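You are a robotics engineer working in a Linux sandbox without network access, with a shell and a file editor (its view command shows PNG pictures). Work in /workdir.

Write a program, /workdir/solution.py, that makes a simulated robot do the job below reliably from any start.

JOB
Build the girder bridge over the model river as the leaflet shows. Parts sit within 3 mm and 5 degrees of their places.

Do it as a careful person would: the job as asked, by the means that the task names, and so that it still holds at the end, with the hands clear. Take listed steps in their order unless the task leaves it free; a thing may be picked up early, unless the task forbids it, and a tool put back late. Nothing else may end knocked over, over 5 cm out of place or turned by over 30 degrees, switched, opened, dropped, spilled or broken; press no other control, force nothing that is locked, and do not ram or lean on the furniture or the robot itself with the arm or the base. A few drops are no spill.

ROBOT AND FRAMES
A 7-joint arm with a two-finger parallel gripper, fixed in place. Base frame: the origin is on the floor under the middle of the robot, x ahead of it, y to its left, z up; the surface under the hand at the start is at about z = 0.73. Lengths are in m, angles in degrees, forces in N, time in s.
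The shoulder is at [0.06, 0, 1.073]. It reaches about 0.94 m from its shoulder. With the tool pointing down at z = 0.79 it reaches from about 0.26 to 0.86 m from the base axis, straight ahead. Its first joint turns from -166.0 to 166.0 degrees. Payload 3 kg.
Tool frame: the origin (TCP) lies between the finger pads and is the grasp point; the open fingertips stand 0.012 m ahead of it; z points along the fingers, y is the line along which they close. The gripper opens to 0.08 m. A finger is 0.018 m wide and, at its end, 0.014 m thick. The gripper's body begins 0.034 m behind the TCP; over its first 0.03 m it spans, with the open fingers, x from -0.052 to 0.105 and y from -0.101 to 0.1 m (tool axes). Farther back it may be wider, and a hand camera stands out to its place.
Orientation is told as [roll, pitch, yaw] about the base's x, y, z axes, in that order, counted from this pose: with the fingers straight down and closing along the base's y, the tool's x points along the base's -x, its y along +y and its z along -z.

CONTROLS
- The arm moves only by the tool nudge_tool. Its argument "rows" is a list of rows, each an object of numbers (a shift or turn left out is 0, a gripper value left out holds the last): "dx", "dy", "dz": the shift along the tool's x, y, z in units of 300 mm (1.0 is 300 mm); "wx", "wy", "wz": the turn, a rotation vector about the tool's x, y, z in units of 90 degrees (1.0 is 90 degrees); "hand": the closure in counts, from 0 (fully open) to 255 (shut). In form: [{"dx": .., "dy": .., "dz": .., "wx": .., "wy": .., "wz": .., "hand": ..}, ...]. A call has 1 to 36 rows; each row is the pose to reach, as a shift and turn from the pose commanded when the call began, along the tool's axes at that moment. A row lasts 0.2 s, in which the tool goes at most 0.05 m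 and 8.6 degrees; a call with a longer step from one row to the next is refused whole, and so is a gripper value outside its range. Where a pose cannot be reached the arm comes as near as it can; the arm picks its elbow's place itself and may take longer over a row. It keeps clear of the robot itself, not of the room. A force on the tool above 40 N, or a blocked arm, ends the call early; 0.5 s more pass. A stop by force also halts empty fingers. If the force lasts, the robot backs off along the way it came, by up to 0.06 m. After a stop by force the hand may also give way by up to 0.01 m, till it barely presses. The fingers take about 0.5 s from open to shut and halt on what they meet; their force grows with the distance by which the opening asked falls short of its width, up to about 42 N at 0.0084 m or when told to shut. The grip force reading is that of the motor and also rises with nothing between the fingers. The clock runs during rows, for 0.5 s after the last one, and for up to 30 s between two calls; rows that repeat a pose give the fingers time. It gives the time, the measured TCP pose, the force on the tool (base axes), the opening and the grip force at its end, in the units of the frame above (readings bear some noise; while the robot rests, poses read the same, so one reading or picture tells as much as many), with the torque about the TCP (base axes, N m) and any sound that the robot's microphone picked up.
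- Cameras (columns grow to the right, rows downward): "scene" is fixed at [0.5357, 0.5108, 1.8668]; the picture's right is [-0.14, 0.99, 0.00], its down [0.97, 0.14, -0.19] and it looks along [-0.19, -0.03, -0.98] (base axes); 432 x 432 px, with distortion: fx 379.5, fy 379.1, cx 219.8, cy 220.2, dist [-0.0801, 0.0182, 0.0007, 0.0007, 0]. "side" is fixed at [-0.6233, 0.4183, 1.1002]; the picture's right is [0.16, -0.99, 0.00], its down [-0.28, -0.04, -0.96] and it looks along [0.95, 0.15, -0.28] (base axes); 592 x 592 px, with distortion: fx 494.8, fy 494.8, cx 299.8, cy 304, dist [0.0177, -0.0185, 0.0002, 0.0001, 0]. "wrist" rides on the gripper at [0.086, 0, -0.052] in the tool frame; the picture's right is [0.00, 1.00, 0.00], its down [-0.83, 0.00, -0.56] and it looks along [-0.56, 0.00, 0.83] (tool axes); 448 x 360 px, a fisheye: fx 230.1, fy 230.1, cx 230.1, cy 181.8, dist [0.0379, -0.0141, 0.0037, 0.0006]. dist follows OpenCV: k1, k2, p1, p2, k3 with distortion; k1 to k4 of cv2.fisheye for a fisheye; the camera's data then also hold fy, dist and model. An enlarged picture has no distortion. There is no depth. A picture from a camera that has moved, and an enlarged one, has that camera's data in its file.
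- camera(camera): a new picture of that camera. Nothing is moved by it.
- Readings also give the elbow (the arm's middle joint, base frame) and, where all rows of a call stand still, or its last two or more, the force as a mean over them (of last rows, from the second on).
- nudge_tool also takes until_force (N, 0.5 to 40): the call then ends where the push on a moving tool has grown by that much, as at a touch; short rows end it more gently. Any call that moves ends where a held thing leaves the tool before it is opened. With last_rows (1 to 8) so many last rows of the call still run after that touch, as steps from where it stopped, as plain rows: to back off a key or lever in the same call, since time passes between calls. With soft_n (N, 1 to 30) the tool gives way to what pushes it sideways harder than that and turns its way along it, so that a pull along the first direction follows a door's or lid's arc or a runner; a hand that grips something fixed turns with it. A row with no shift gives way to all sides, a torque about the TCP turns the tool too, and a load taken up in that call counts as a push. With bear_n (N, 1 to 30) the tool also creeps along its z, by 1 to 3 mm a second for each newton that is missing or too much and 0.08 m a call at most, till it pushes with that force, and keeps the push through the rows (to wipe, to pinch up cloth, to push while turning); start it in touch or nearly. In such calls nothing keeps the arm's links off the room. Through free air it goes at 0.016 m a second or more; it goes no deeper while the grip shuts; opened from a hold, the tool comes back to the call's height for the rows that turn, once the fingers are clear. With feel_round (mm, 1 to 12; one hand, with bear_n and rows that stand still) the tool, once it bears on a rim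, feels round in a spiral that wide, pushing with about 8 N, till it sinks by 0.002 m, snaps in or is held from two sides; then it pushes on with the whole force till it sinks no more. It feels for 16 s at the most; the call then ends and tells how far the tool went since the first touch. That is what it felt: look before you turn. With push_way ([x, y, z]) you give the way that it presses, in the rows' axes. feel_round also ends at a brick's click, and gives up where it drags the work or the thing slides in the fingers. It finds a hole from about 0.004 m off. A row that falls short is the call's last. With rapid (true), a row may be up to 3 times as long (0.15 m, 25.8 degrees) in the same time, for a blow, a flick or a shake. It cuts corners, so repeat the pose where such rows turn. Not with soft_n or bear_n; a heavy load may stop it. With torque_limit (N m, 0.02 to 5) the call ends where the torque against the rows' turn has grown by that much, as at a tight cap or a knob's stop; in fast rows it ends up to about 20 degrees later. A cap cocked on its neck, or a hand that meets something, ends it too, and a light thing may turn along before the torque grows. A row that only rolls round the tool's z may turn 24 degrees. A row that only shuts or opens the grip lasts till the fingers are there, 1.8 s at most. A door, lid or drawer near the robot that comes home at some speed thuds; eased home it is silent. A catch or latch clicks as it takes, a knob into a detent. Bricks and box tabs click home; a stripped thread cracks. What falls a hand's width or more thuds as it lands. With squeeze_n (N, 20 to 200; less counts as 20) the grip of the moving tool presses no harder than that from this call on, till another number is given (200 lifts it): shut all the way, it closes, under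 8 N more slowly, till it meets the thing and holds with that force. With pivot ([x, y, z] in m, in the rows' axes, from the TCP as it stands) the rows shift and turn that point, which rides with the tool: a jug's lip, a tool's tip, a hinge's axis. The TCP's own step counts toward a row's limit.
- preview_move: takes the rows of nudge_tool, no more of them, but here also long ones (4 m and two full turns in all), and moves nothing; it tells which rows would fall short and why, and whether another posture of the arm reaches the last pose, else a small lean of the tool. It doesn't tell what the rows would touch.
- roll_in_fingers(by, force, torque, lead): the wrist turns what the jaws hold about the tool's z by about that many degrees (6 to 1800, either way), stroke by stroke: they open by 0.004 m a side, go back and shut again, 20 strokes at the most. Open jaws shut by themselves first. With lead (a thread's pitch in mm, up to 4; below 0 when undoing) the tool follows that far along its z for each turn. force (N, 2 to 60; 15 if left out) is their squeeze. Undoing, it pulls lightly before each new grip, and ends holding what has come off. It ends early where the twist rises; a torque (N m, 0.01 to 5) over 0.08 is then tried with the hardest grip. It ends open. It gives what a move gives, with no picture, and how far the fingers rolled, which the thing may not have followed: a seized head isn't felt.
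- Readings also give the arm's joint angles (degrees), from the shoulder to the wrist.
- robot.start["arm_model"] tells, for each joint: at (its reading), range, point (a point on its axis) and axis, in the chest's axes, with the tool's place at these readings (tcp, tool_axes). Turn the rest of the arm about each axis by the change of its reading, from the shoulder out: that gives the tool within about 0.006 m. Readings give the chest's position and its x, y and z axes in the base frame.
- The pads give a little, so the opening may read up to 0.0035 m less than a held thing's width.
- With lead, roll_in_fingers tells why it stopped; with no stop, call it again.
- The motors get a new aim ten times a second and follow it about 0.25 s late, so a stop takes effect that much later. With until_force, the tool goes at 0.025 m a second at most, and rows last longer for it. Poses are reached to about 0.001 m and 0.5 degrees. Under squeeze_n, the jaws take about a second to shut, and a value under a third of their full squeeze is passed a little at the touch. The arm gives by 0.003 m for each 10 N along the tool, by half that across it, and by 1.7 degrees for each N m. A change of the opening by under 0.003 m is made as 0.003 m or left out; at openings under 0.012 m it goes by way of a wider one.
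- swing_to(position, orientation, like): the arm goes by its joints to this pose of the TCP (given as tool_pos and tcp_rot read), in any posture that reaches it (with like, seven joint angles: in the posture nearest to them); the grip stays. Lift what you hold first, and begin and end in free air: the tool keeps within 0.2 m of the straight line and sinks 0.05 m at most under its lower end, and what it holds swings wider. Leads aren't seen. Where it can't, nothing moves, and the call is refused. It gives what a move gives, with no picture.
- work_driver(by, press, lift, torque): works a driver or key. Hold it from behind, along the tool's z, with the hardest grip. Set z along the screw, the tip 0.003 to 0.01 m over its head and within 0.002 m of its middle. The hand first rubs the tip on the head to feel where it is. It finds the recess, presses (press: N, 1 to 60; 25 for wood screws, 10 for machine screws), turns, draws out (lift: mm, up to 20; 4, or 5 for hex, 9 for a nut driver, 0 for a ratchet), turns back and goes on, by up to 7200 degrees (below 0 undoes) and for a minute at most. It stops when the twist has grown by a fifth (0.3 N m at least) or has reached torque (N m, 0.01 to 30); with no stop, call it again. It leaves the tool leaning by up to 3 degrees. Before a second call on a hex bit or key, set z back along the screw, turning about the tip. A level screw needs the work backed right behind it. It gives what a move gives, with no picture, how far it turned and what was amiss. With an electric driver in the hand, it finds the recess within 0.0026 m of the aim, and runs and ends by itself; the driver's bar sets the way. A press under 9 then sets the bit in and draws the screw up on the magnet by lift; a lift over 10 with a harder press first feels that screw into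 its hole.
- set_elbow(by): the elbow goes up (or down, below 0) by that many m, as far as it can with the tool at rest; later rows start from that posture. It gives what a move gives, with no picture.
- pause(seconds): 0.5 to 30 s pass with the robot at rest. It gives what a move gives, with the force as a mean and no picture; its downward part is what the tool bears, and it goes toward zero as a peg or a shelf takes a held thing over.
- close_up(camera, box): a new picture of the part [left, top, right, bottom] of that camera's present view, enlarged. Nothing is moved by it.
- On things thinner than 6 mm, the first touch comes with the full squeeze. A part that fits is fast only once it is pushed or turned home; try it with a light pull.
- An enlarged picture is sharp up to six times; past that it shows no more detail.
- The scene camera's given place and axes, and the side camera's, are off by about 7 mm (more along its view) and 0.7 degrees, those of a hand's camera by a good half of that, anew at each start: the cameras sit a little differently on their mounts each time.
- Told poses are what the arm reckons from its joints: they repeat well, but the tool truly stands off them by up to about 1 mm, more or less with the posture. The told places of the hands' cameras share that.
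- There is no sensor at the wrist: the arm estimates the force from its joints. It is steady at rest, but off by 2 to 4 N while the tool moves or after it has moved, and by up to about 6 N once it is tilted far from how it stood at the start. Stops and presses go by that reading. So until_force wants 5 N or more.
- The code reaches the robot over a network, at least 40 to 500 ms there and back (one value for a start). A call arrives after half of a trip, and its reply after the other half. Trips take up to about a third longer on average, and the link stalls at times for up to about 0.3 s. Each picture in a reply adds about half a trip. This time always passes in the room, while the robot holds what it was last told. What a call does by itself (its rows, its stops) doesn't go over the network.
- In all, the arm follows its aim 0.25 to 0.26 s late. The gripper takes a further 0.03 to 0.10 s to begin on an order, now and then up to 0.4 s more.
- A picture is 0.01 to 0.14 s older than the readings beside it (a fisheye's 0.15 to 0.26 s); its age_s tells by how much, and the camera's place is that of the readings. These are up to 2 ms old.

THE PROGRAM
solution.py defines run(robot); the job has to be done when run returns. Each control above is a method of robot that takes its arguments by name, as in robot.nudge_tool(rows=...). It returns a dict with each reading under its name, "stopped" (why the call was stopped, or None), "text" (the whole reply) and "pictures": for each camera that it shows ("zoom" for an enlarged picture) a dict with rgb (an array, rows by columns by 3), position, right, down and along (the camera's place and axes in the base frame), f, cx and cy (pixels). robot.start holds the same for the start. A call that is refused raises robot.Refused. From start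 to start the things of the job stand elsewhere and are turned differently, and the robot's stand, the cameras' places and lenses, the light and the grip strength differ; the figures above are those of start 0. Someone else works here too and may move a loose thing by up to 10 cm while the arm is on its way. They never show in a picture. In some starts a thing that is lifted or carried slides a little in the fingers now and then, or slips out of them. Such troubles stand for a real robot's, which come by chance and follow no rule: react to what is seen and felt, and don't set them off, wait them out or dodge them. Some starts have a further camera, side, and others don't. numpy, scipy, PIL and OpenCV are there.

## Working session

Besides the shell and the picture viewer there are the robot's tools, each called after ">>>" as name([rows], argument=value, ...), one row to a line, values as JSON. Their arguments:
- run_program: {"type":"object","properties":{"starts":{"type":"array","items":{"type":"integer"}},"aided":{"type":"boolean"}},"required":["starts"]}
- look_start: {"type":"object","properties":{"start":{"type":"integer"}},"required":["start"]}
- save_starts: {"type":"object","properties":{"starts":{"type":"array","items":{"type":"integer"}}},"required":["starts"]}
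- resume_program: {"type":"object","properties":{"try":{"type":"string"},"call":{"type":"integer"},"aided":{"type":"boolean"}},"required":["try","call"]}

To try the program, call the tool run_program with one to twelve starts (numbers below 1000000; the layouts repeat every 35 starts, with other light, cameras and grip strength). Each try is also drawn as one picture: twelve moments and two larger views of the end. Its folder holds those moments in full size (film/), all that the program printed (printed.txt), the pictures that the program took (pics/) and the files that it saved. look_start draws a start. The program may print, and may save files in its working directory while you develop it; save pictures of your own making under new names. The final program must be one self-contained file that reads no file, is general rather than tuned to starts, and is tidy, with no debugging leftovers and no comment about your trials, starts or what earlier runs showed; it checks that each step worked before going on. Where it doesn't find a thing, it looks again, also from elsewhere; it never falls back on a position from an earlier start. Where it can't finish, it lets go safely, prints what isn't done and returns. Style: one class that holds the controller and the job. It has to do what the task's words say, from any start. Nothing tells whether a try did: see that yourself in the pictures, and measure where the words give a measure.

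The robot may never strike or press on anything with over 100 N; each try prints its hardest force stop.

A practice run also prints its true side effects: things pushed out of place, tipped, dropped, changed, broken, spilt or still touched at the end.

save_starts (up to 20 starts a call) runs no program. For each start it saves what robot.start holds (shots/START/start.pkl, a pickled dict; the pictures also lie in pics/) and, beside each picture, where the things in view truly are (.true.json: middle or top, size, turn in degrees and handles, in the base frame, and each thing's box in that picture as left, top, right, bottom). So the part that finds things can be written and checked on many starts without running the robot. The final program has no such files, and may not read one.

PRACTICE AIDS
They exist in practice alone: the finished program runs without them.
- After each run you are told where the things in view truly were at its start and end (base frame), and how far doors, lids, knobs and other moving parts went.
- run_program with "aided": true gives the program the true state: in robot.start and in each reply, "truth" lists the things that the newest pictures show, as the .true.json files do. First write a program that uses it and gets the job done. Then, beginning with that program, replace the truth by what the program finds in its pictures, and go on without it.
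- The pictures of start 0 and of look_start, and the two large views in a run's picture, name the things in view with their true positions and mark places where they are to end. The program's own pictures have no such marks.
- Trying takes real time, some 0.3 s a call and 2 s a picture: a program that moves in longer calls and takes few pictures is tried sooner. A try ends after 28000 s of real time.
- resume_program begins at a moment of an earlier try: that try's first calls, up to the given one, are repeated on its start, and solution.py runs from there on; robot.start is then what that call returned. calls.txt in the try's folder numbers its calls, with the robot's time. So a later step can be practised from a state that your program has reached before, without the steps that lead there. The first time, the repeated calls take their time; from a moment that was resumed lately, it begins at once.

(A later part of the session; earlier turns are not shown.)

```bash
cd /workdir; cat src/e_main.py | sed -n 1,420p
```

```text
# ---------------------------------------------------------------- the job

def crosswise(x, z):
    return shift(x, 0, z) @ turn(Z, 90)


# The leaflet's steps: each part with its place on the base and the depth to which it engages.
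STEPS = [Record(shape=shape, place=place, depth=depth) for shape, places, depth in (
    (PIER, [crosswise(x, 15) for x in (-85, 85)], 9),
    (CAP, [crosswise(x, 61) for x in (-85, 85)], 9),
    (GIRDER, [shift(0, y, 65) for y in (-30, 30)], 13),
    (BEAM, [crosswise(x, 90) for x in (-96, 96, -32, 32)], 13),
    (TRACK, [shift(0, 0, 99)], 11),
    (RAILING, [shift(0, y, 100) for y in (-45, 45)], 10)) for place in places]
DECK = assembly([(step.shape, step.place) for step in STEPS if step.shape is BEAM or step.shape is TRACK])
KINDS = (PIER, CAP, GIRDER, BEAM, TRACK, RAILING)
HALF_TURNS = (np.eye(4), turn(Z, 180))
HOLDERS = {GIRDER.name: shift(0, 116, 8), RAILING.name: shift(0, 74, 9)}

# Parts of the wrist camera's view.
WIDE, MIDDLE, NEAR = [30, 10, 430, 300], [110, 10, 350, 250], [70, 10, 390, 290]

SAFE_LEVEL = TABLE + 75
TOPS = TABLE + np.array([0.4, 8.4, 15.4])
TOUCH = 7.0
MOST_TROUBLES = 20

# Ways for a part to lie: its roll, its pitch and the height of its lowest point over the table.
EVERYDAY_RESTS = [(0, 0, 6), (90, 0, 4), (12, 0, 1), (0, 12, 1)]
FALLEN_RESTS = [*product(range(0, 181, 30), (0, 15, -15, 40, -40), (2, 15)), (0, 90, 6), (0, 70, 4), (90, 70, 4)]
PERCHED_RESTS = [*product(range(0, 181, 45), (0, 15, -15), range(30, 121, 15)),
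                 *product(range(0, 181, 45), (35, -35, 60, -60), (15, 35, 60))]


def board_under(girder):
    """The board that holds a girder along its far side."""
    options = [levelled(girder) @ half @ shift(y=-116) for half in HALF_TURNS]
    return min(options, key=lambda pose: np.linalg.norm(pose[:3, 3] - SHOULDER))


def settled(shape, pose):
    """The pose of a part made level on the top that it seems to rest on, or None if it doesn't."""
    up = np.round(pose[2, :3])
    height = apply(pose, shape.middle)[2] - abs(up) @ (shape.high - shape.middle)
    level = min(TOPS, key=lambda top: abs(top - height))
    if abs(level - height) > 3.5 or unit(up) @ pose[2, :3] < np.cos(np.radians(3.5)) or abs(up).sum() != 1:
        return None
    middle = frame(apply(pose, shape.middle))
    return middle @ shift(z=level - height) @ turn(np.degrees(np.cross(pose[:3, :3] @ up, Z))) @ inv(middle) @ pose


def squared(pose, grasp):
    """A part's pose in the tool's frame once the jaws have squared and centred it."""
    pose = turn(np.degrees(np.cross(pose[:3, :3] @ np.round(grasp[:3, 1]), Y))) @ pose
    return shift(y=-apply(pose, grasp[:3, 3])[1]) @ pose


class BridgeBuilder:
    """Moves the arm, keeps track of where everything is, and builds the bridge."""

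    def __init__(self, robot):
        self.robot = robot
        self.offset = np.eye(4)
        self.note(robot.start)
        self.camera_on_hand = inv(self.tool) @ camera_of(robot.start['pictures']['wrist'])
        self.mount = np.eye(4)
        self.base = None
        self.boards, self.room_things = [], [(TABLE_TOP, shift(z=TABLE))]
        self.loose, self.built, self.pending = [], [], list(STEPS)
        self.held = None
        self.focus = self.tool
        self.dead_ends, self.visited = [], []
        self.chance = np.random.default_rng(0)

    # ------------------------------------------------------------ what is known

    def note(self, reply):
        """Takes the tool's pose, the opening and the joint angles from a reply."""
        axes = Rotation.from_euler('xyz', reply['tcp_rot'], degrees=True).as_matrix() @ TOOL_DOWN
        self.tool = frame(np.multiply(reply['tool_pos'], 1000), axes) @ self.offset
        self.opening = reply['width'] * 1000
        self.joints = np.array(reply['joint angles'])
        return reply

    def bridge(self):
        if self.base is None:
            return []
        return [(BASE, self.base)] + [(step.shape, self.base @ step.place) for step in self.built]

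    def fixtures(self):
        return self.bridge() + [(BOARD, pose) for pose in self.boards]

    def things(self, but=None):
        """Everything on the table, as (shape, pose) pairs."""
        return self.fixtures() + [(part.shape, part.pose) for part in without(self.loose, but)]

    def obstacles(self, but=None):
        return boxes_of(self.things(but) + self.room_things)

    def missing(self, shape, score=0.0):
        """How many parts of a kind are still needed, and not found with at least this score."""
        return (sum(step.shape is shape for step in self.pending)
                - sum(part.shape is shape and part.score >= score for part in self.loose))

    def missing_kinds(self):
        return [shape for shape in KINDS if self.missing(shape, 0.48) > 0]

    def holders(self, shape):
        return [board @ HOLDERS[shape.name] for board in self.boards if shape.name in HOLDERS]

    def seats(self, shape):
        """The places where a part of this kind reaches into a holder or into the bridge."""
        return self.holders(shape) + [self.base @ step.place for step in self.pending if step.shape is shape]

    def load(self, tool):
        return [(self.held.shape, tool @ self.held.pose)] if self.held else []

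    # ------------------------------------------------------------ moving

    def follow(self, poses, opening=None, **options):
        """Moves the tool through the poses; gives the reason if it was stopped."""
        stopped = None
        while poses and not stopped:
            rows, poses = rows_of(self.tool, poses[:24]), poses[24:]
            if opening is not None:
                rows[0]['hand'] = float(np.clip(255 * (1 - opening / 80), 0, 255))
            stopped = self.note(self.robot.nudge_tool(rows=rows, **options))['stopped']
            if poses and np.any(np.greater(gap(self.tool, poses[0]), (49, 8.5))):
                poses = blend(self.tool, poses[0]) + poses[1:]
        if self.held and (self.opening < 2.5 or 'left the tool' in (stopped or '')):
            name, self.held, self.focus = self.held.shape.name, None, self.tool
            raise RuntimeError(f'the {name} has slipped from the fingers')
        return stopped

    def go(self, poses, opening=None):
        """A move through free air, which has to arrive."""
        stopped = self.follow(poses + poses[-1:], opening)
        if abs(self.joints[2]) > 30 and not stopped and not strain(self.tool):
            self.note(self.robot.set_elbow(by=0.1))
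        if not stopped and 3 < gap(self.tool, poses[-1])[0] < 30:
            stopped = self.follow(blend(self.tool, poses[-1], 15, 4) + poses[-1:])
        distance, angle = gap(self.tool, poses[-1])
        if stopped or distance > 5 or angle > 3:
            self.dead_ends.append((poses[-1], 150))
            raise RuntimeError(stopped or 'the arm fell short of its aim')

    def feel_to(self, tool):
        """A slow move that ends at a touch; gives the height that was left to go."""
        self.follow(blend(self.tool, tool, 10, 2), until_force=TOUCH)
        return self.tool[2, 3] - tool[2, 3]

    def feel_round(self, width):
        """Bears down on the held part and feels round for its way in."""
        self.follow([self.tool] * 3, bear_n=9, feel_round=width, push_way=(-self.tool[2, :3]).tolist())

    def lowest(self, tool):
        """The height of the lowest point of the hand and of what it holds."""
        centres, axes, halves = boxes_of([(make_hand(self.opening), tool)] + self.load(tool))
        return (centres[:, 2] - (abs(axes[:, 2]) * halves).sum(1)).min()

    def above(self, tool, level=SAFE_LEVEL):
        """The tool pose raised until nothing of the hand or its load is below the level."""
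        return raised(tool, max(level - self.lowest(tool), 0))

    def headroom(self, tool, hand, obstacles):
        """How much the tool has to be raised to pass over the things, and what room it lacks even then."""
        margin = 12 + self.held.shape.high[0] / 10 if self.held else 0
        least = max((TABLE + 22 + margin if self.held else SAFE_LEVEL) - self.lowest(tool), 0)
        options = []
        for height in least + np.arange(0, 260, 8):
            pose = within_reach(raised(tool, height))
            spare = room(hand, [pose], obstacles) - (8 if self.held else 15)
            for shape, carried in self.load(pose):
                # A part that hangs on its end may slide down a long way before it leaves the fingers.
                sag = max(apply(carried, shape.vertices)[..., 2].max() - pose[2, 3] - margin, 0)
                boxes = boxes_of([(shape, carried), (shape, shift(z=-sag) @ carried)])
                spare = min(spare, clearance(boxes, obstacles).min() - margin)
            options.append((height, max(-spare, 0)))
            if spare >= 0:
                break
        return min(options, key=lambda option: option[0] / 40 + option[1])

    def untangle(self):
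        """Turns a wrist that has flipped over back again, high above the table."""
        self.follow(blend(self.tool, self.above(self.tool, TABLE + 170), 20))
        for share in (0.8, 0):
            roll, twist = share * self.joints[4], share * (self.joints[6] + 45) - 45
            goal = np.array([heading(self.base[:3, 3] - SHOULDER), -30, 0, 150, roll, 45, twist])
            steps = np.linspace(self.joints, goal, int(abs(goal - self.joints).sum() / 6) + 2)
            self.follow([tool_by_joints(self.robot.start['arm_model'], joints) for joints in steps])

    def travel(self, goal, opening=None):
        """Goes to a pose, or as little above it as the things allow, on a low way that clears them."""
        if abs(self.joints[4]) > 115:
            self.untangle()
        obstacles, hand = self.obstacles(), make_hand(round(max(self.opening, opening or 0)))
        routes = []
        for late in (0, 1, -1):
            poses = [self.tool] + blend(self.tool, goal, 32, 7.5, late)
            heights, lacks = np.array([self.headroom(pose, hand, obstacles) for pose in poses]).T
            routes.append((lacks.max() + lacks.mean(), poses, heights))
            if lacks.max() < 2:
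                break
        _, poses, heights = min(routes, key=lambda route: route[0])
        rank = np.arange(len(poses))
        ramps = heights - 25 * np.maximum(abs(rank - rank[:, None]) - 1, 0)
        corners = [raised(pose, height) for pose, height in zip(poses + poses[-1:], [*ramps.max(1), heights[-1]])]
        corners = [self.tool, *map(within_reach, corners[:1] + corners)]
        self.go([pose for start, end in zip(corners, corners[1:]) for pose in blend(start, end)], opening)

    def reachable(self, tools):
        """Asks the arm whether it could pass through these poses in turn."""
        poses = [pose for start, end in zip([self.tool] + tools, tools) for pose in blend(start, end, 400, 60)]
        return not self.robot.preview_move(rows=rows_of(self.tool, poses)).get('would fall short')

    # ------------------------------------------------------------ looking

    def photograph_scene(self):
        height, width = self.robot.start['pictures']['scene']['rgb'].shape[:2]
        return make_view(self.robot.close_up(camera='scene', box=[0, 0, width, height])['pictures']['zoom'])

    def photograph(self, box):
        """A picture by the wrist camera, whose told place also brings the tool's pose up to date."""
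        view = make_view(self.robot.close_up(camera='wrist', box=box)['pictures']['zoom'], self.mount)
        reading, self.tool = self.tool @ inv(self.offset), view.told @ inv(self.camera_on_hand)
        self.offset = inv(reading) @ self.tool
        view.hand = [(make_hand(self.opening, with_camera=False), self.tool)]
        return view

    def magnify(self, point):
        """A much enlarged picture of a point, from where the hand is."""
        lens, ray = self.robot.start['pictures']['wrist'], unit(apply(inv(self.tool @ self.camera_on_hand), point))
        pixel = (lens['cx'], lens['cy']) + lens['f'] * np.arccos(ray[2]) * unit(ray[:2])
        middle = np.clip(pixel, 65, np.subtract(lens['rgb'].shape[1::-1], 65)).astype(int)
        return self.photograph([*(middle - 65).tolist(), *(middle + 65).tolist()])

    def best_viewpoint(self, options):
        """Out of (cost, tool pose) pairs, the cheapest pose that the arm can reach."""
        for cost, tool in sorted(options, key=lambda option: option[0])[:8]:
            if cost < 25 and self.reachable([tool]):
                return tool
        raise RuntimeError('the camera cannot be brought to look there')

    def look(self, target, distance, twist=0, lean=0, apart=0):
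        """Pictures a point from above: by choice with this twist and lean, and this far from the last viewpoint."""
        obstacles, options = self.obstacles(), []
        for turned, leaned in product((0, 30, -30, 60, -60, 100, -100, 140, -140, 180), (0, 12, -12, 24, -24, 36, 48)):
            axes = (tool_at(np.r_[target, twist + turned, 0, 0, 0]) @ turn(Y, 21 - lean - leaned))[:3, :3]
            tool = frame(target - axes @ (CAMERA + distance * unit(np.array([-0.385, 0, 1]))), axes)
            cramped = max(20 - room(make_hand(80), [tool], obstacles), 0) + max(SAFE_LEVEL - self.lowest(tool), 0)
            alike = max(apart - np.linalg.norm(apply(tool, CAMERA) - apply(self.tool, CAMERA)), 0)
            options.append((strain(tool) + cramped + alike / 15 + abs(turned) / 100 + abs(leaned) / 12, tool))
        self.travel(self.best_viewpoint(options), 80)
        return self.photograph(MIDDLE)

    def look_twice(self, point, distance=400):
        target = np.r_[point[:2], TABLE]
        return [self.look(target, distance, lean=22), self.look(target, distance, apart=0.35 * distance)]

    def look_aside(self, tool, opening=None):
        """A close picture of the place of a grasp, from an angle that shows the flank of the part."""
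        obstacles, hand = self.obstacles(), make_hand(80)
        options = []
        for roll, pitch, yaw in product((28, -28), (0, 12, -12, 24, -24), (0, 30, -30)):
            pose = within_reach(self.above(backed(tool @ turn(tool[2, :3], yaw) @ turn(Y, pitch) @ turn(X, roll), 85)))
            options.append((strain(pose) + (abs(pitch) + abs(yaw)) / 20 - room(hand, [pose], obstacles) / 10, pose))
        self.travel(self.best_viewpoint(options), opening)
        return self.photograph(NEAR)

    def look_closely(self, tool, opening=None):
        """Two close pictures of the place of a grasp: from the side, then along the fingers."""
        aside = self.look_aside(tool, opening)
        self.travel(self.above(backed(tool, 55)))
        return [aside, self.photograph(NEAR)]

    def overlook(self, point, farthest):
        """A wide picture from high up, taken on the way from the shoulder to a point."""
        toward = (point - SHOULDER) * (1, 1, 0)
        spot = SHOULDER + unit(toward) * min(max(np.linalg.norm(toward) - 20, 400), farthest)
        self.travel(self.above(tool_at(np.r_[spot, 0, 0, 8, 0]), TABLE + 330), 80)
        return self.photograph(WIDE)

    def glances(self, view):
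        """A picture, and then as many more to the left and the right as are asked for."""
        ahead = self.tool[:3, 3] - SHOULDER
        yield view
        for angle in (0, 30, -30, 60, -60):
            yield self.overlook(SHOULDER + apply(turn(Z, angle), ahead), 450)

    def find_base(self, first):
        """The rough pose of the base, from a first picture or from further ones."""
        for view in self.glances(first):
            for found in detect([view], BASE, [shift(z=TABLE)], self.tool[:3, 3], 700, 5, doubt=(20, 20, 8, 1, 1, 10)):
                if found.score > (0.2 if self.built else 0.4):
                    halves = [levelled(found.pose) @ half for half in HALF_TURNS]
                    return min(halves, key=lambda pose: gap(pose, self.tool if self.base is None else self.base)[1])
        raise RuntimeError('the base is nowhere to be seen')

    def find_leaflet(self, view):
        """The leaflet, which leans away from the robot, or None."""
        doubt, fits = (30, 30, 15, 0.5, 0.5, 10), []
        for found in detect([view], LEAFLET, [shift(z=TABLE) @ LEAFLET_LEAN], self.tool[:3, 3], 800, 8, doubt=doubt):
            middle = frame(apply(found.pose, LEAFLET.middle))
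            if found.pose[:2, 1] @ (middle[:3, 3] - SHOULDER)[:2] < 0:
                # Its outline looks much the same the other way round.
                found = best_fit(LEAFLET, [middle @ turn(Z, 180) @ inv(middle) @ found.pose], [view], doubt, (15, 40))
            fits.append(found)
        best = max(fits, key=lambda found: found.score, default=None)
        return levelled(best.pose) @ LEAFLET_LEAN if best and best.score > 0.3 else None

    def find_boards(self, first):
        """Finds the two boards by the girders that stand along their far sides."""
        for view in self.glances(first):
            for girder in detect([view], GIRDER, [shift(z=TABLE + 8)], self.base[:3, 3], 600, 4, 6, LYING):
                board = board_under(girder.pose)
                if girder.score > 0.15 and all(gap(board, pose)[0] > 250 for pose in self.boards + [self.base]):
                    self.boards.append(board)
            if len(self.boards) >= 2:
                break
        self.boards = sorted(self.boards[:2], key=lambda pose: -heading(pose[:3, 3] - SHOULDER))

    def survey(self):
        """Finds the base, the leaflet, the boards, the wall and the parts."""
        self.base, self.boards, self.loose, self.room_things = None, [], [], self.room_things[:1]
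        scene = self.photograph_scene()
        self.base = self.find_base(scene)
        overview = self.overlook(self.base[:3, 3], 600)
        self.base = self.find_base(overview)
        for view in (scene, self.photograph_scene(), overview):
            leaflet = self.find_leaflet(view)
            if leaflet is not None:
                leaflet = fit(LEAFLET, leaflet, [overview], (15, 15, 1, 0.5, 0.5, 1.5), 15).pose
                self.room_things.append((LEAFLET, leaflet))
                break
        self.calibrate(overview)
        self.find_boards(overview)
        surveyed = [self.survey_board(index) for index in range(len(self.boards))]
        kinds = self.missing_kinds()
        for views, centre in surveyed:
            self.take_stock(views, centre, 260, kinds, EVERYDAY_RESTS)
        for _, centre in surveyed:
            if any(self.missing(shape, 0.3) > 0 for shape in KINDS):
                self.rescan(centre, 200)

    def calibrate(self, overview):
        """Learns how the camera truly sits on the hand, from views of the base with the wrist turned."""
        views = [overview]
        for twist, lean in ((50, 15), (-45, -10), (-135, 20)):
            views.append(self.look(apply(self.base, BASE.middle), 250, twist, lean))
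            for view in views:
                view.camera = view.told @ self.mount
            result = fit(BASE, levelled(self.base), views, ON_TABLE, 8, mount_doubt=(4, 4, 6, 0.5, 0.5, 0.5))
            self.base, self.mount = result.pose, result.mount
        if result.match < 0.3:
            raise RuntimeError('the base looks different from view to view')

    def survey_board(self, index):
        """Measures a board, what stands in its holders and the wall beside it; gives the pictures and their centre."""
        board = self.boards[index]
        centre = apply(board, np.array([0, -30, 0]))
        views = self.look_twice(centre)
        for girder in detect(views, GIRDER, [shift(z=TABLE + 8)], apply(board, 116 * Y), 50, count=1)[:1]:
            board = board_under(girder.pose)
        board = self.boards[index] = fit(BOARD, board, views, (1, 1, 0.3, 0.1, 0.1, 0.3), 1.5).pose
        wall = find_wall(self.photograph(WIDE), board, np.sign(board[:3, 0] @ (board[:3, 3] - self.base[:3, 3])))
        if wall is not None:
            self.room_things.append((WALL, wall))
        self.take_stock(views, centre, 260)
        return views, centre

    def take_stock(self, views, centre, reach, kinds=(), rests=()):
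        """Brings the list of loose parts up to date with pictures of the things around a centre."""
        fixtures, found = self.fixtures(), []
        ground = boxes_of(self.room_things[:1] + [(BOARD, pose) for pose in self.boards])
        for part in self.loose:
            again = best_fit(part.shape, [part.pose], views, UNMOVED, others=fixtures)
            found.append(again if np.linalg.norm(part.pose[:2, 3] - centre[:2]) < reach and again.count > 60 else part)
        for shape, holder in [(shape, holder) for shape in KINDS for holder in self.holders(shape)]:
            part = best_fit(shape, [holder], views, UNMOVED, others=fixtures)
            if part.score > 0.2 and part.count > 150:
                # Until the hand has been there, a holder is very likely to hold its part.
                untouched = all(gap(holder, pose)[0] > 20 for pose in self.visited)
                part.score, part.merit = part.score + 0.3 * untouched, part.merit + 0.05 * untouched
                found.append(part)
        for shape in kinds:
            poses = [resting(shape, roll, pitch, TABLE + height) for roll, pitch, height in rests]
            fits = detect(views, shape, poses, centre, reach, others=fixtures)
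            for part in [polish(one, views, fixtures) for one in fits[:3]] + fits[3:]:
                # From afar, shadows make a part seem to have sunk into what it rests on.
                depth = -clearance(boxes_of([(shape, part.pose)]), ground).min()
                part.pose = shift(z=np.clip(depth - 3, 0, 5)) @ part.pose
                found.append(part)
        for step in self.pending[:2] if kinds else []:
            starts = [self.base @ step.place @ shift(x, 0, 3) for x in (0, 9, -9, 18, -18)]
            found.append(best_fit(step.shape, starts, views, LYING, (2, 5), others=fixtures))
        self.loose = []
        for part in sorted(found, key=lambda part: -part.merit):
            contact = clearance(boxes_of([(part.shape, part.pose)]), self.obstacles()).min()
            sunk = any(gap(part.pose, seat)[0] < 10 for seat in self.seats(part.shape))
            if part.score > 0.26 and self.missing(part.shape) > 0 and (sunk or -4.5 < contact < 5) and all(
                    gap(part.pose, other.pose)[0] > 8 for other in self.loose if other.shape is part.shape):
                self.loose.append(part)

    def search(self, shape):
        """Looks for a part that is missing: where the hand last worked, then all over the table."""
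        toward = self.base[:3, 3] - SHOULDER
        spots = [pose[:3, 3] for pose in [*self.boards, self.base, self.focus]]
        for spot in spots + [SHOULDER + apply(turn(Z, angle), toward) for angle in (25, -25, 55, -55)]:
            self.rescan(spot, 200)
            if any(part.shape is shape for part in self.loose):
                return
        raise RuntimeError(f'no {shape.name} is to be seen')

    def rescan(self, spot, reach):
        """Looks again at the things around a spot, where parts may have come to lie in any way."""
        views = self.look_twice(spot, 340)
        for index, board in enumerate(self.boards):
            result = fit(BOARD, board, views, (3, 3, 0.3, 0.1, 0.1, 1), others=self.bridge())
            if result.count > 300 and result.match > 0.62:
                self.boards[index] = result.pose
```

```bash
cd /workdir; dev/mk.sh final; python dev/unused.py; cat src/e_main.py | sed -n 420,862p
```

```text
1671 solution.py
unused ['__init__']
unread fields set()
[]
no doc ['__init__', 'fingers_room', 'exposure', 'seated']
                self.boards[index] = result.pose
        from_bridge = np.linalg.norm(spot[:2] - self.base[:2, 3])
        if from_bridge < 240:
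            self.inspect(views if from_bridge < 60 else self.look_twice(self.base[:3, 3], 340))
        self.take_stock(views, spot, reach)
        for rests in (EVERYDAY_RESTS, FALLEN_RESTS, PERCHED_RESTS)[:3 if from_bridge < 240 else 2]:
            self.take_stock(views, spot, reach, self.missing_kinds(), rests)

    def check_base(self, views):
        """Measures where the base stands, by all that is built on it."""
        whole = assembly([(BASE, np.eye(4))] + [(step.shape, step.place) for step in self.built])
        starts = [(0, 0, 0, 1.5), (0, 0, 0, 4), (2.5, 0, 0, 2), (-2.5, 0, 0, 2), (0, 2.5, 0, 2), (0, -2.5, 0, 2),
                  (0, 0, 1, 2), (0, 0, -1, 2)]
        result = max((fit(whole, levelled(self.base) @ shift(x, y) @ turn(Z, angle), views, ON_TABLE, spread,
                          others=self.load(self.tool)) for x, y, angle, spread in starts), key=lambda one: one.match)
        if result.match > 0.3:
            self.base = result.pose
        return result.match > 0.3

    def footing(self, views):
        """The pose of the base alone, and the deck's offset on it, which play and leaning girders allow."""
        starts, poses = [(0, 0), (2, 0), (-2, 0), (0, 2), (0, -2), (0, 4), (0, -4)], []
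        for shape, names in ((BASE, [BASE.name]), (DECK, [BEAM.name, TRACK.name])):
            others = [thing for thing in self.bridge() + self.load(self.tool) if thing[0].name not in names]
            results = [fit(shape, self.base @ shift(x, y), views, SLID, 1.5, self.base, others) for x, y in starts]
            best = max(results, key=lambda result: result.match)
            if best.count < 90 or best.match < 0.4:
                return self.base, np.zeros(2)
            poses.append(best.pose)
        return poses[0], (inv(poses[0]) @ poses[1])[:2, 3]

    def misfit(self, step, views):
        """How far a part is from the place of this step, as a share of what is allowed; nan if the place isn't seen."""
        expected = self.base @ step.place
        others = [thing for thing in self.bridge() if gap(thing[1], expected)[0] > 1]
        slips = [(0, 0, 0), (0, 4, 0), (0, 4, 2.5), (0, 4, -2.5)] + [(x, 2, 0) for x in (6, -6, 12, -12, 18, -18)]
        starts = [expected @ shift(x, 0, z) @ turn(Y, pitch) for x, z, pitch in slips]
        result = best_fit(step.shape, starts, views, (2, 2, 2, 2, 2, 2), axes=expected, others=others)
        if result.count < 60:
            return np.nan
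        if result.match < (0.3 if result.colour > 0.3 else 0.5):
            return np.inf
        errors = apply(result.pose, step.shape.vertices) - apply(expected, step.shape.vertices)
        return max(np.linalg.norm(errors, axis=2).max() / 4.2, np.linalg.norm(errors.mean((0, 1))) / 2.8,
                   np.linalg.norm(self.footing(views)[1]) / 2.5 if step is STEPS[-1] else 0)

    def judge(self, step, views):
        """The misfit of a step's part. Where it seems only a little amiss, a close look decides."""
        misfit = self.misfit(step, views)
        if 1 < misfit < 2.5:
            tools = [self.base @ step.place @ half @ frame(Z * step.shape.high, TOOL_DOWN) for half in HALF_TURNS]
            views = self.look_closely(min(tools, key=lambda tool: strain(tool) + gap(tool, self.tool)[1] / 90))
            self.check_base(views)
            misfit = self.misfit(step, views)
        return misfit

    def inspect(self, views):
        """Checks the base and the parts that nothing covers; those that don't sit right are to be built in again."""
        if not self.check_base(views):
            self.base = self.find_base(self.overlook(self.base[:3, 3], 600))
            self.check_base(views)
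        uppermost = max(self.built, key=lambda step: step.place[2, 3], default=None)
        for step in self.built:
            if (step.shape is uppermost.shape or step.shape is TRACK) and self.judge(step, views) > 1:
                self.built = without(self.built, step)
        self.pending = [step for step in STEPS if all(step is not done for done in self.built)]
        if self.pending and self.judge(self.pending[0], views) < 1:
            self.built.append(self.pending.pop(0))

    # ------------------------------------------------------------ planning

    def plans(self, part, goals, options, extras=0):
        """Grasps, out of these options, that take a part from where it lies to one of the goals; the best first."""
        if not goals or not options:
            return []
        around, elsewhere = self.obstacles(), self.obstacles(part)
        grasp_costs, widths, poses = options
        picks, drops = part.pose @ poses, np.array(goals)[:, None] @ poses
        turning = abs(twist_of(picks) - twist_of(self.tool)) + abs(twist_of(picks) - twist_of(drops))
        tried = sum(abs(tools - tool)[..., :3, :].dot([40, 40, 40, 1]).sum(-1) < radius
                    for tools in (picks, drops) for tool, radius in self.dead_ends)
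        at_pick, at_drop = (np.maximum(strain(tools), strain(backed(tools, 55))) for tools in (picks, drops))
        costs = grasp_costs + 3 * tried + at_pick + at_drop + turning / 600 + np.reshape(extras, (-1, 1))
        slack = shift(z=0.4 if part.shape is TRACK else 0)

        @cache
        def fingers_room(k):
            between_jaws = picks[k, None, :3, 3], picks[k, None, :3, :3], np.array([[PAD_HALF, widths[k] / 2, 10]])
            if clearance(between_jaws, elsewhere)[0] < -1:
                return -np.inf, None
            return max((min(room(make_hand(opening), [picks[k], backed(picks[k], 30)], around), 0) - loss
                        - risk(picks[k], opening, elsewhere), opening)
                       for opening, loss in ((widths[k] + 14, 0), (widths[k] + 7, 0.3)) if opening <= 80)

        plans, limit, tries = [], 25 + np.min(extras) / 2, 0
        for index in np.argsort(costs, axis=None):
            goal, k = divmod(index, len(poses))
            if costs[goal, k] > limit or tries > 800:
                break
            spare, opening = fingers_room(k)
            if spare > -4:
                drop, tries = slack @ drops[goal, k], tries + 1
                tight = min(room(make_hand(widths[k] + 6), [drop, backed(drop, 30)], elsewhere), 0)
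                if tight > -3:
                    plans.append(Record(cost=costs[goal, k] - spare - tight, part=part, goal=goals[goal], step=None,
                                        rough=False, grasp=poses[k], width=widths[k], opening=opening))
                    limit = min(limit, plans[-1].cost + 0.7)
        return sorted(plans, key=lambda plan: plan.cost)

    def berths(self, part, attitudes):
        """Free places, on or between the boards, for a part with one of these rolls and pitches; the best first."""
        shape, obstacles = part.shape, self.obstacles(part)
        if shape.name in HOLDERS and attitudes == [(0, 0)]:
            poses = [holder @ half for holder in self.holders(shape) for half in HALF_TURNS]
            return [pose for pose in poses if all(gap(pose, other.pose)[0] > 20 for other in self.loose)]
        post = make_solid([block(25, 25, (3, 100))])
        spots = [board @ shift(x, y, 8) for board in self.boards for x in (-70, 0, 70) for y in (-100, -50, 0)]
        spots.sort(key=lambda spot: gap(spot, part.pose)[0] / 20 + np.linalg.norm(spot[:3, 3] - SHOULDER) / 10
                   - clearance(boxes_of([(post, spot)]), obstacles, 80).min())
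        if len(self.boards) == 2:
            spots.insert(0, frame(np.mean([apply(board, -115 * Y) for board in self.boards], axis=0)))
        rests = [resting(shape, *attitude, 0.4) for attitude in attitudes]
        poses = (spot @ turn(Z, angle) @ rest for spot in spots for angle in range(0, 360, 30) for rest in rests)

        def exposure(pose):
            # A long, thin part that stands on its end may topple, and should then come to lie on a board, within reach.
            if not slender(shape) or abs(pose[2, 0]) < 0.9:
                return 0
            toppled = apply(pose, shape.middle + np.outer((1, -1), 140 * Y))
            off_centre = np.min([abs(apply(inv(board), toppled))[:, :2].max(1) for board in self.boards], axis=0)
            return np.ceil(max(*off_centre - 165, *np.linalg.norm(toppled - SHOULDER, axis=1) - 800, 0) / 30)

        free = [pose for pose in poses if clearance(boxes_of([(shape, shift(z=12) @ pose)]), obstacles).min() > 11]
        return sorted(free, key=exposure)

    def plans_by_berth(self, part, goals, roll):
        """Grasps that put a part down where it can be taken to a goal: upright, or on its end if it has fallen."""
        holders = self.berths(part, [(0, 0)]) if roll and slender(part.shape) else []
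        goals, detours = goals + holders, [0] * len(goals) + [4] * len(holders)
        berths = self.berths(part, [(0, 90), (0, -90)] if roll else [(0, 0)])
        lying, options, upright, plans = part.pose, grasps(part.shape, roll), grasps(part.shape, 0), []
        for first in range(0, len(berths), 48):
            some, onward = berths[first:first + 48], []
            if not self.plans(part, some, options):
                continue
            for part.pose in some:
                onward.append(min((plan.cost for plan in self.plans(part, goals, upright, detours)), default=100))
            part.pose = lying
            plans += self.plans(part, some, options, np.add(onward, 3))
            if any(plan.cost < 23 + first / 48 for plan in plans):
                break
        return plans

    def plans_to_clear(self, part):
        """Grasps that merely take a part, as it lies, to a free place: any one, so that a second try differs."""
        roll, plans = roll_of(part.pose), []
        berths = self.berths(part, [(roll, 0)])[:36]
        extras = 10 + self.chance.random(len(berths))
        for angle in range(int(round(roll / 15)) * 15 - 30, int(round(roll / 15)) * 15 + 31, 15):
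            plans += self.plans(part, berths, grasps(part.shape, angle), extras + abs(angle - roll) / 15)
            slant = (angle + 90) % 180 - 90
            if slender(part.shape) and 0 < abs(slant) <= 60:
                options = grasps(part.shape, angle - slant, slant)
                plans += self.plans(part, berths, options, extras + (abs(angle - roll) + abs(slant)) / 15)
        for plan in plans:
            plan.rough = True
        return plans

    def transfers(self, part, step):
        """Plans for the next transfer of a part on its way into the bridge, or out of the way; the best first."""
        if part.shape is not step.shape:
            return sorted(self.plans_to_clear(part), key=lambda plan: plan.cost)
        goals = [self.base @ step.place @ half for half in HALF_TURNS]
        roll = 0 if abs(part.pose[2, 0]) > 0.9 else 90 * round(roll_of(part.pose) / 90)
        plans = [] if roll else self.plans(part, goals, grasps(part.shape, 0))
        for plan in plans:
            plan.step = step
        if all(plan.cost > 8 for plan in plans):
            plans += self.plans_by_berth(part, goals, roll)
        if all(plan.cost > 18 for plan in plans) and (not plans or settled(part.shape, part.pose) is None):
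            plans += self.plans_to_clear(part)
        return sorted(plans, key=lambda plan: plan.cost + 8 * plan.rough)

    def plan_for(self, part, step):
        """The best transfer of a part that the arm can make, or None."""
        for _ in range(6):
            plans = self.transfers(part, step)
            for plan in plans[:4]:
                pick, drop = part.pose @ plan.grasp, plan.goal @ plan.grasp
                way = [backed(pick, 55), pick, raised(pick, 100), raised(drop, 50), drop, backed(drop, 55)]
                if self.reachable(way):
                    return plan
                self.dead_ends.append((drop if self.reachable(way[:3]) else pick, 45))
            if not plans:
                break
        return None

    # ------------------------------------------------------------ handling

    def locate(self, part, views):
        """Corrects a loose part's pose from close pictures; tells whether it is still there."""
        shape, others = part.shape, self.things(part)
        steps = [(0, 0), (0, 3), (0, -3)] + [(x, 0) for x in (4.5, -4.5, 9, -9, 18, -18)]
        best = best_fit(shape, [part.pose @ shift(*step) for step in steps], views, LYING, others=others)
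        if (slender(shape) and best.match < 0.6) or (shape is PIER and best.pose[2, 2] < 0.7):
            # From afar, it is easily taken for one that lies the other way round.
            rival = best_fit(shape, [swung(shape, best.pose, 180 * X)], views, LYING, (2, 4), others=others)
            best = rival if rival.merit > (1.3 if slender(shape) else 1) * abs(best.merit) else best
        latest = fit(shape, best.pose, views[-1:], UNMOVED, 0.5, others=others)
        if best.count < 100 or best.match < (0.35 if best.colour > 0.3 else 0.55) or latest.match < 0.33:
            return False
        part.pose, level = best.pose, settled(shape, best.pose)
        if level is not None:
            result = fit(shape, level, views, (5, 5, 0.3, 0.1, 0.1, 5), 1.5, others=others)
            if result.support > 0.9 * best.support:
                part.pose = result.pose
        return True

    def neighbours(self, parts):
        """The other loose parts that lie within a finger's width of these, the nearest first."""
        boxes = boxes_of([(part.shape, part.pose) for part in parts])
        others = [(clearance(boxes_of([(other.shape, other.pose)]), boxes).min(), other)
                  for other in self.loose if other.shape is not parts[0].shape]
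        return [other for distance, other in sorted(others, key=lambda pair: pair[0]) if distance < 25]

    def approach(self, step, stuck):
        """Brings the open hand over a part for this step or, if stuck, over one that hems it in; gives the plan."""
        parts = sorted((part for part in self.loose if part.shape is step.shape),
                       key=lambda part: gap(part.pose, self.base @ step.place)[0] / 2000 - part.pose[2, 2])
        for part in parts + self.neighbours(parts) * stuck:
            self.focus = part.pose
            self.visited.append(part.pose)
            for looks in range(4):
                plan, expected = self.plan_for(part, step), part.pose
                if plan is None:
                    break
                if not self.locate(part, self.look_closely(expected @ plan.grasp, plan.opening)):
                    self.dead_ends.append((expected @ plan.grasp, 20))
                    raise RuntimeError(f'the {part.shape.name} is not where it was')
                if max(gap(expected, part.pose)) < 4 and (looks or not plan.rough):
                    return plan
        raise RuntimeError(f'there is no way to grip the {step.shape.name}')

    def pick(self, plan):
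        """Grips a part as planned, checks the grip by its width, and lifts the part a little."""
        part = plan.part
        tool = part.pose @ plan.grasp
        self.go(blend(self.tool, backed(tool, 45)))
        self.dead_ends.append((tool, 20))
        if self.feel_to(tool) > 2.5:
            raise RuntimeError(f'the fingers met something beside the {part.shape.name}')
        self.follow([self.tool] * 2, 0, squeeze_n=40)
        # Jaws that come at a slant may square the part only once it is lifted.
        slack = 2.5 + 20 * np.sort(abs(plan.grasp[:3, 1]))[1]
        if self.opening < 2.5 or not (plan.rough or -4 < self.opening - plan.width < slack):
            raise RuntimeError(f'the fingers did not close on the {part.shape.name}')
        self.dead_ends.pop()
        self.loose, pose = without(self.loose, part), inv(self.tool) @ part.pose
        self.held = Record(shape=part.shape, pose=pose if plan.rough else squared(pose, plan.grasp), rough=plan.rough,
                           grip=plan.grasp[:3, 3], origin=part.pose)
        self.go(blend(self.tool, raised(self.tool, 22), 8))

    def check_hold(self, view):
        """Measures how the held part sits in the fingers, where it may have slid; tells whether it could."""
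        held = self.held
        if held.shape is RAILING and abs(held.pose[1, 1]) > 0.99:
            # From above, a railing's bars show only how it lies sideways; a slide shows on the face of its end.
            pose = fit(RAILING, self.tool @ held.pose, [view], (0.01, 1, 0.01, 0.4, 0.01, 0.4), 1.2, self.tool).pose
            hold, near_end = inv(self.tool) @ pose, RAILING.middle + X * RAILING.high * np.sign(held.pose[0, 0])
            view = self.magnify(apply(pose, near_end))
            best = fit_held(RAILING_ENDS, hold, self.tool, [view], partial(end_face_match, view))
        else:
            best = fit_held(held.shape, held.pose, self.tool, [view])
        if best.match < 0.42:
            return False
        # The jaws centre what they hold, which shows where their middle truly is.
        aside = shift(y=apply(inv(self.tool) @ best.pose, held.grip)[1] * (abs(held.pose[1, 1]) > 0.99))
        self.tool, self.offset = self.tool @ aside, self.offset @ aside
        self.camera_on_hand = inv(aside) @ self.camera_on_hand
        held.pose = inv(self.tool) @ best.pose
        return True

    def let_go(self):
        """Opens the fingers as wide as there is room for, and draws them back."""
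        obstacles, self.held, away = self.obstacles(), None, backed(self.tool, 55)
        openings = [min(round(self.opening) + play, 80) for play in (7, 12, 20)]
        opening = max(openings, key=lambda width: min(room(make_hand(width), [self.tool], obstacles), 0) + width / 50)
        self.follow([self.tool] * 2, opening)
        self.go(blend(self.tool, away, 14))

    def straighten(self):
        """With a seated railing in the fingers, pushes the deck back over the middle of the base."""
        for _ in range(3):
            views = [self.photograph(NEAR)]
            if not self.check_base(views):
                break
            base, offset = self.footing(views)
            # Lengthwise, a push on one side shears the deck, so there the railing's own offset counts.
            offset[0] = (inv(base) @ self.tool @ self.held.pose)[0, 3]
            if np.linalg.norm(offset) < 1:
                break
            push = levelled(base)[:3, :2] @ -offset
            self.follow([frame(push) @ self.tool] * 2)
            self.base = frame(push / 2) @ self.base

    def build_in(self, step, goal):
        """Lowers the held part into its place, lets go, and checks that it sits right."""
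        place, self.focus = inv(self.base) @ goal, goal

        def aim(height):
            return shift(z=height) @ self.base @ place @ inv(self.held.pose)

        def measure():
            view = self.photograph(NEAR)
            if not self.check_hold(view):
                raise RuntimeError(f'the {step.shape.name} cannot be made out in the fingers')
            return self.check_base([view])

        def seated():
            if self.tool[2, 3] - aim(0)[2, 3] < 2.1:
                return True
            measure()
            distance, angle = gap(self.tool @ self.held.pose, self.base @ place)
            return distance < 3.6 and angle < 1.5

        self.travel(aim(step.depth + 10))
        if not measure():
            raise RuntimeError('the base is not where it was')
        for attempt in range(4):
            for _ in range(3):
                self.feel_to(aim(step.depth + 4))
                measure()
                distance, angle = gap(self.tool, aim(step.depth + 4))
                if distance < 1.5 and angle < 0.7:
                    break
            self.follow([aim(step.depth + 2)] * 2)
            self.feel_to(aim(0.6))
            if seated():
                break
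            if attempt:
                self.feel_round(2)
                if seated():
                    break
            self.go(blend(self.tool, shift(z=step.depth + 2) @ self.tool, 8))
        else:
            raise RuntimeError(f'the {step.shape.name} does not go home')
        if step.shape is TRACK:
            # The fingertips have come down on the girders, and would drag them over as they open.
            self.follow([shift(z=1.6) @ self.tool] * 2)
        elif step.shape is RAILING:
            self.straighten()
        tool = self.tool
        self.let_go()
        self.built.append(self.pending.pop(0))
        views = [self.photograph(NEAR), self.look_aside(tool)]
        if not (self.check_base(views) and self.judge(step, views) < 1):
            raise RuntimeError(f'the {step.shape.name} does not seem to sit right')

    def set_down(self, goal):
        """Puts the held part down on a board: by sight as far as it shows, then by touch."""
        self.focus = goal
        self.travel(goal @ inv(self.held.pose))
        for height in (18, 6):
            seen = not self.held.rough and self.check_hold(self.photograph(NEAR))
            tool = goal @ inv(self.held.pose)
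            left = self.feel_to(shift(z=height) @ tool)
        if left > 1.5 and any(gap(goal, holder)[0] < 1 for holder in self.holders(self.held.shape)):
            self.feel_round(3)
            tool = frame((self.tool - tool)[:3, 3] * (1, 1, 0)) @ tool
        self.feel_to(shift(z=-4 if seen else -12) @ tool)
        part = Record(shape=self.held.shape, pose=self.tool @ self.held.pose, score=0.5, merit=0.1)
        self.let_go()
        self.loose.append(part)
        return seen

    def free_hand(self):
        """Puts down what the hand holds, opens it and takes it up, clear of everything."""
        if self.held:
            self.follow(blend(self.tool, raised(self.tool, 15), 8))
            part = Record(shape=self.held.shape, pose=self.tool @ self.held.pose)
            berths = self.berths(part, [(90 * round(roll_of(part.pose) / 90), 0)])[:36]
            plans = self.plans(part, berths, [np.zeros(1), [self.opening], inv(self.held.pose)[None]])
            self.set_down(plans[0].goal if plans else self.held.origin)
        elif self.opening > 2.5:
            self.follow([self.tool] * 2, self.opening + 7)
        self.follow(blend(self.tool, self.above(self.tool, TABLE + 170), 20))
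        if strain(self.tool) > 1:
            self.follow(blend(self.tool, frame(0.2 * (SHOULDER - self.tool[:3, 3])) @ self.tool))

    def recover(self, thorough):
        """After a mishap: frees the hand and looks at the place where it happened, if need be at all the rest too."""
        mishap, holding = self.focus, self.held is not None
        self.free_hand()
        for pose in self.boards * thorough + [self.focus] * holding + [mishap]:
            self.rescan(pose[:3, 3], 200)

    def advance(self, stuck):
        """Takes the next part one transfer nearer to its place."""
        step = self.pending[0]
        if not any(part.shape is step.shape for part in self.loose):
            return self.search(step.shape)
        plan = self.approach(step, stuck)
        self.pick(plan)
        if plan.step:
            self.build_in(step, plan.goal)
        elif not self.set_down(plan.goal):
            self.rescan(plan.goal[:3, 3], 200)
        if not self.pending:
            self.inspect(self.look_twice(self.base[:3, 3], 340))

    def build(self):
        """Surveys the table and works through the steps; after a mishap, it looks anew and carries on from there."""
        surveyed, amiss, troubles = False, False, []
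        for _ in range(6 * len(STEPS)):
            setbacks = troubles.count(len(self.built))
            try:
                if not surveyed:
                    self.survey()
                elif amiss:
                    self.recover(thorough=setbacks % 3 == 0)
                else:
                    self.advance(stuck=setbacks > 1)
                surveyed, amiss = True, False
            except (RuntimeError, self.robot.Refused) as trouble:
                amiss = True
                troubles.append(len(self.built))
                print(f'Trouble: {trouble}.')
            if len(troubles) > MOST_TROUBLES or not (self.pending or amiss):
                break

    def run(self):
        """Builds the bridge. However that ends, the hand is freed and what is left undone is told."""
        for stage in (self.build, self.free_hand):
            try:
                stage()
            except Exception as trouble:
                print(f'Stopped: {trouble}.')
        undone = ', '.join(step.shape.name for step in self.pending)
        print(f'Not built in: {undone}.' if undone else 'The bridge is built.')


def run(robot):
    BridgeBuilder(robot).run()
```

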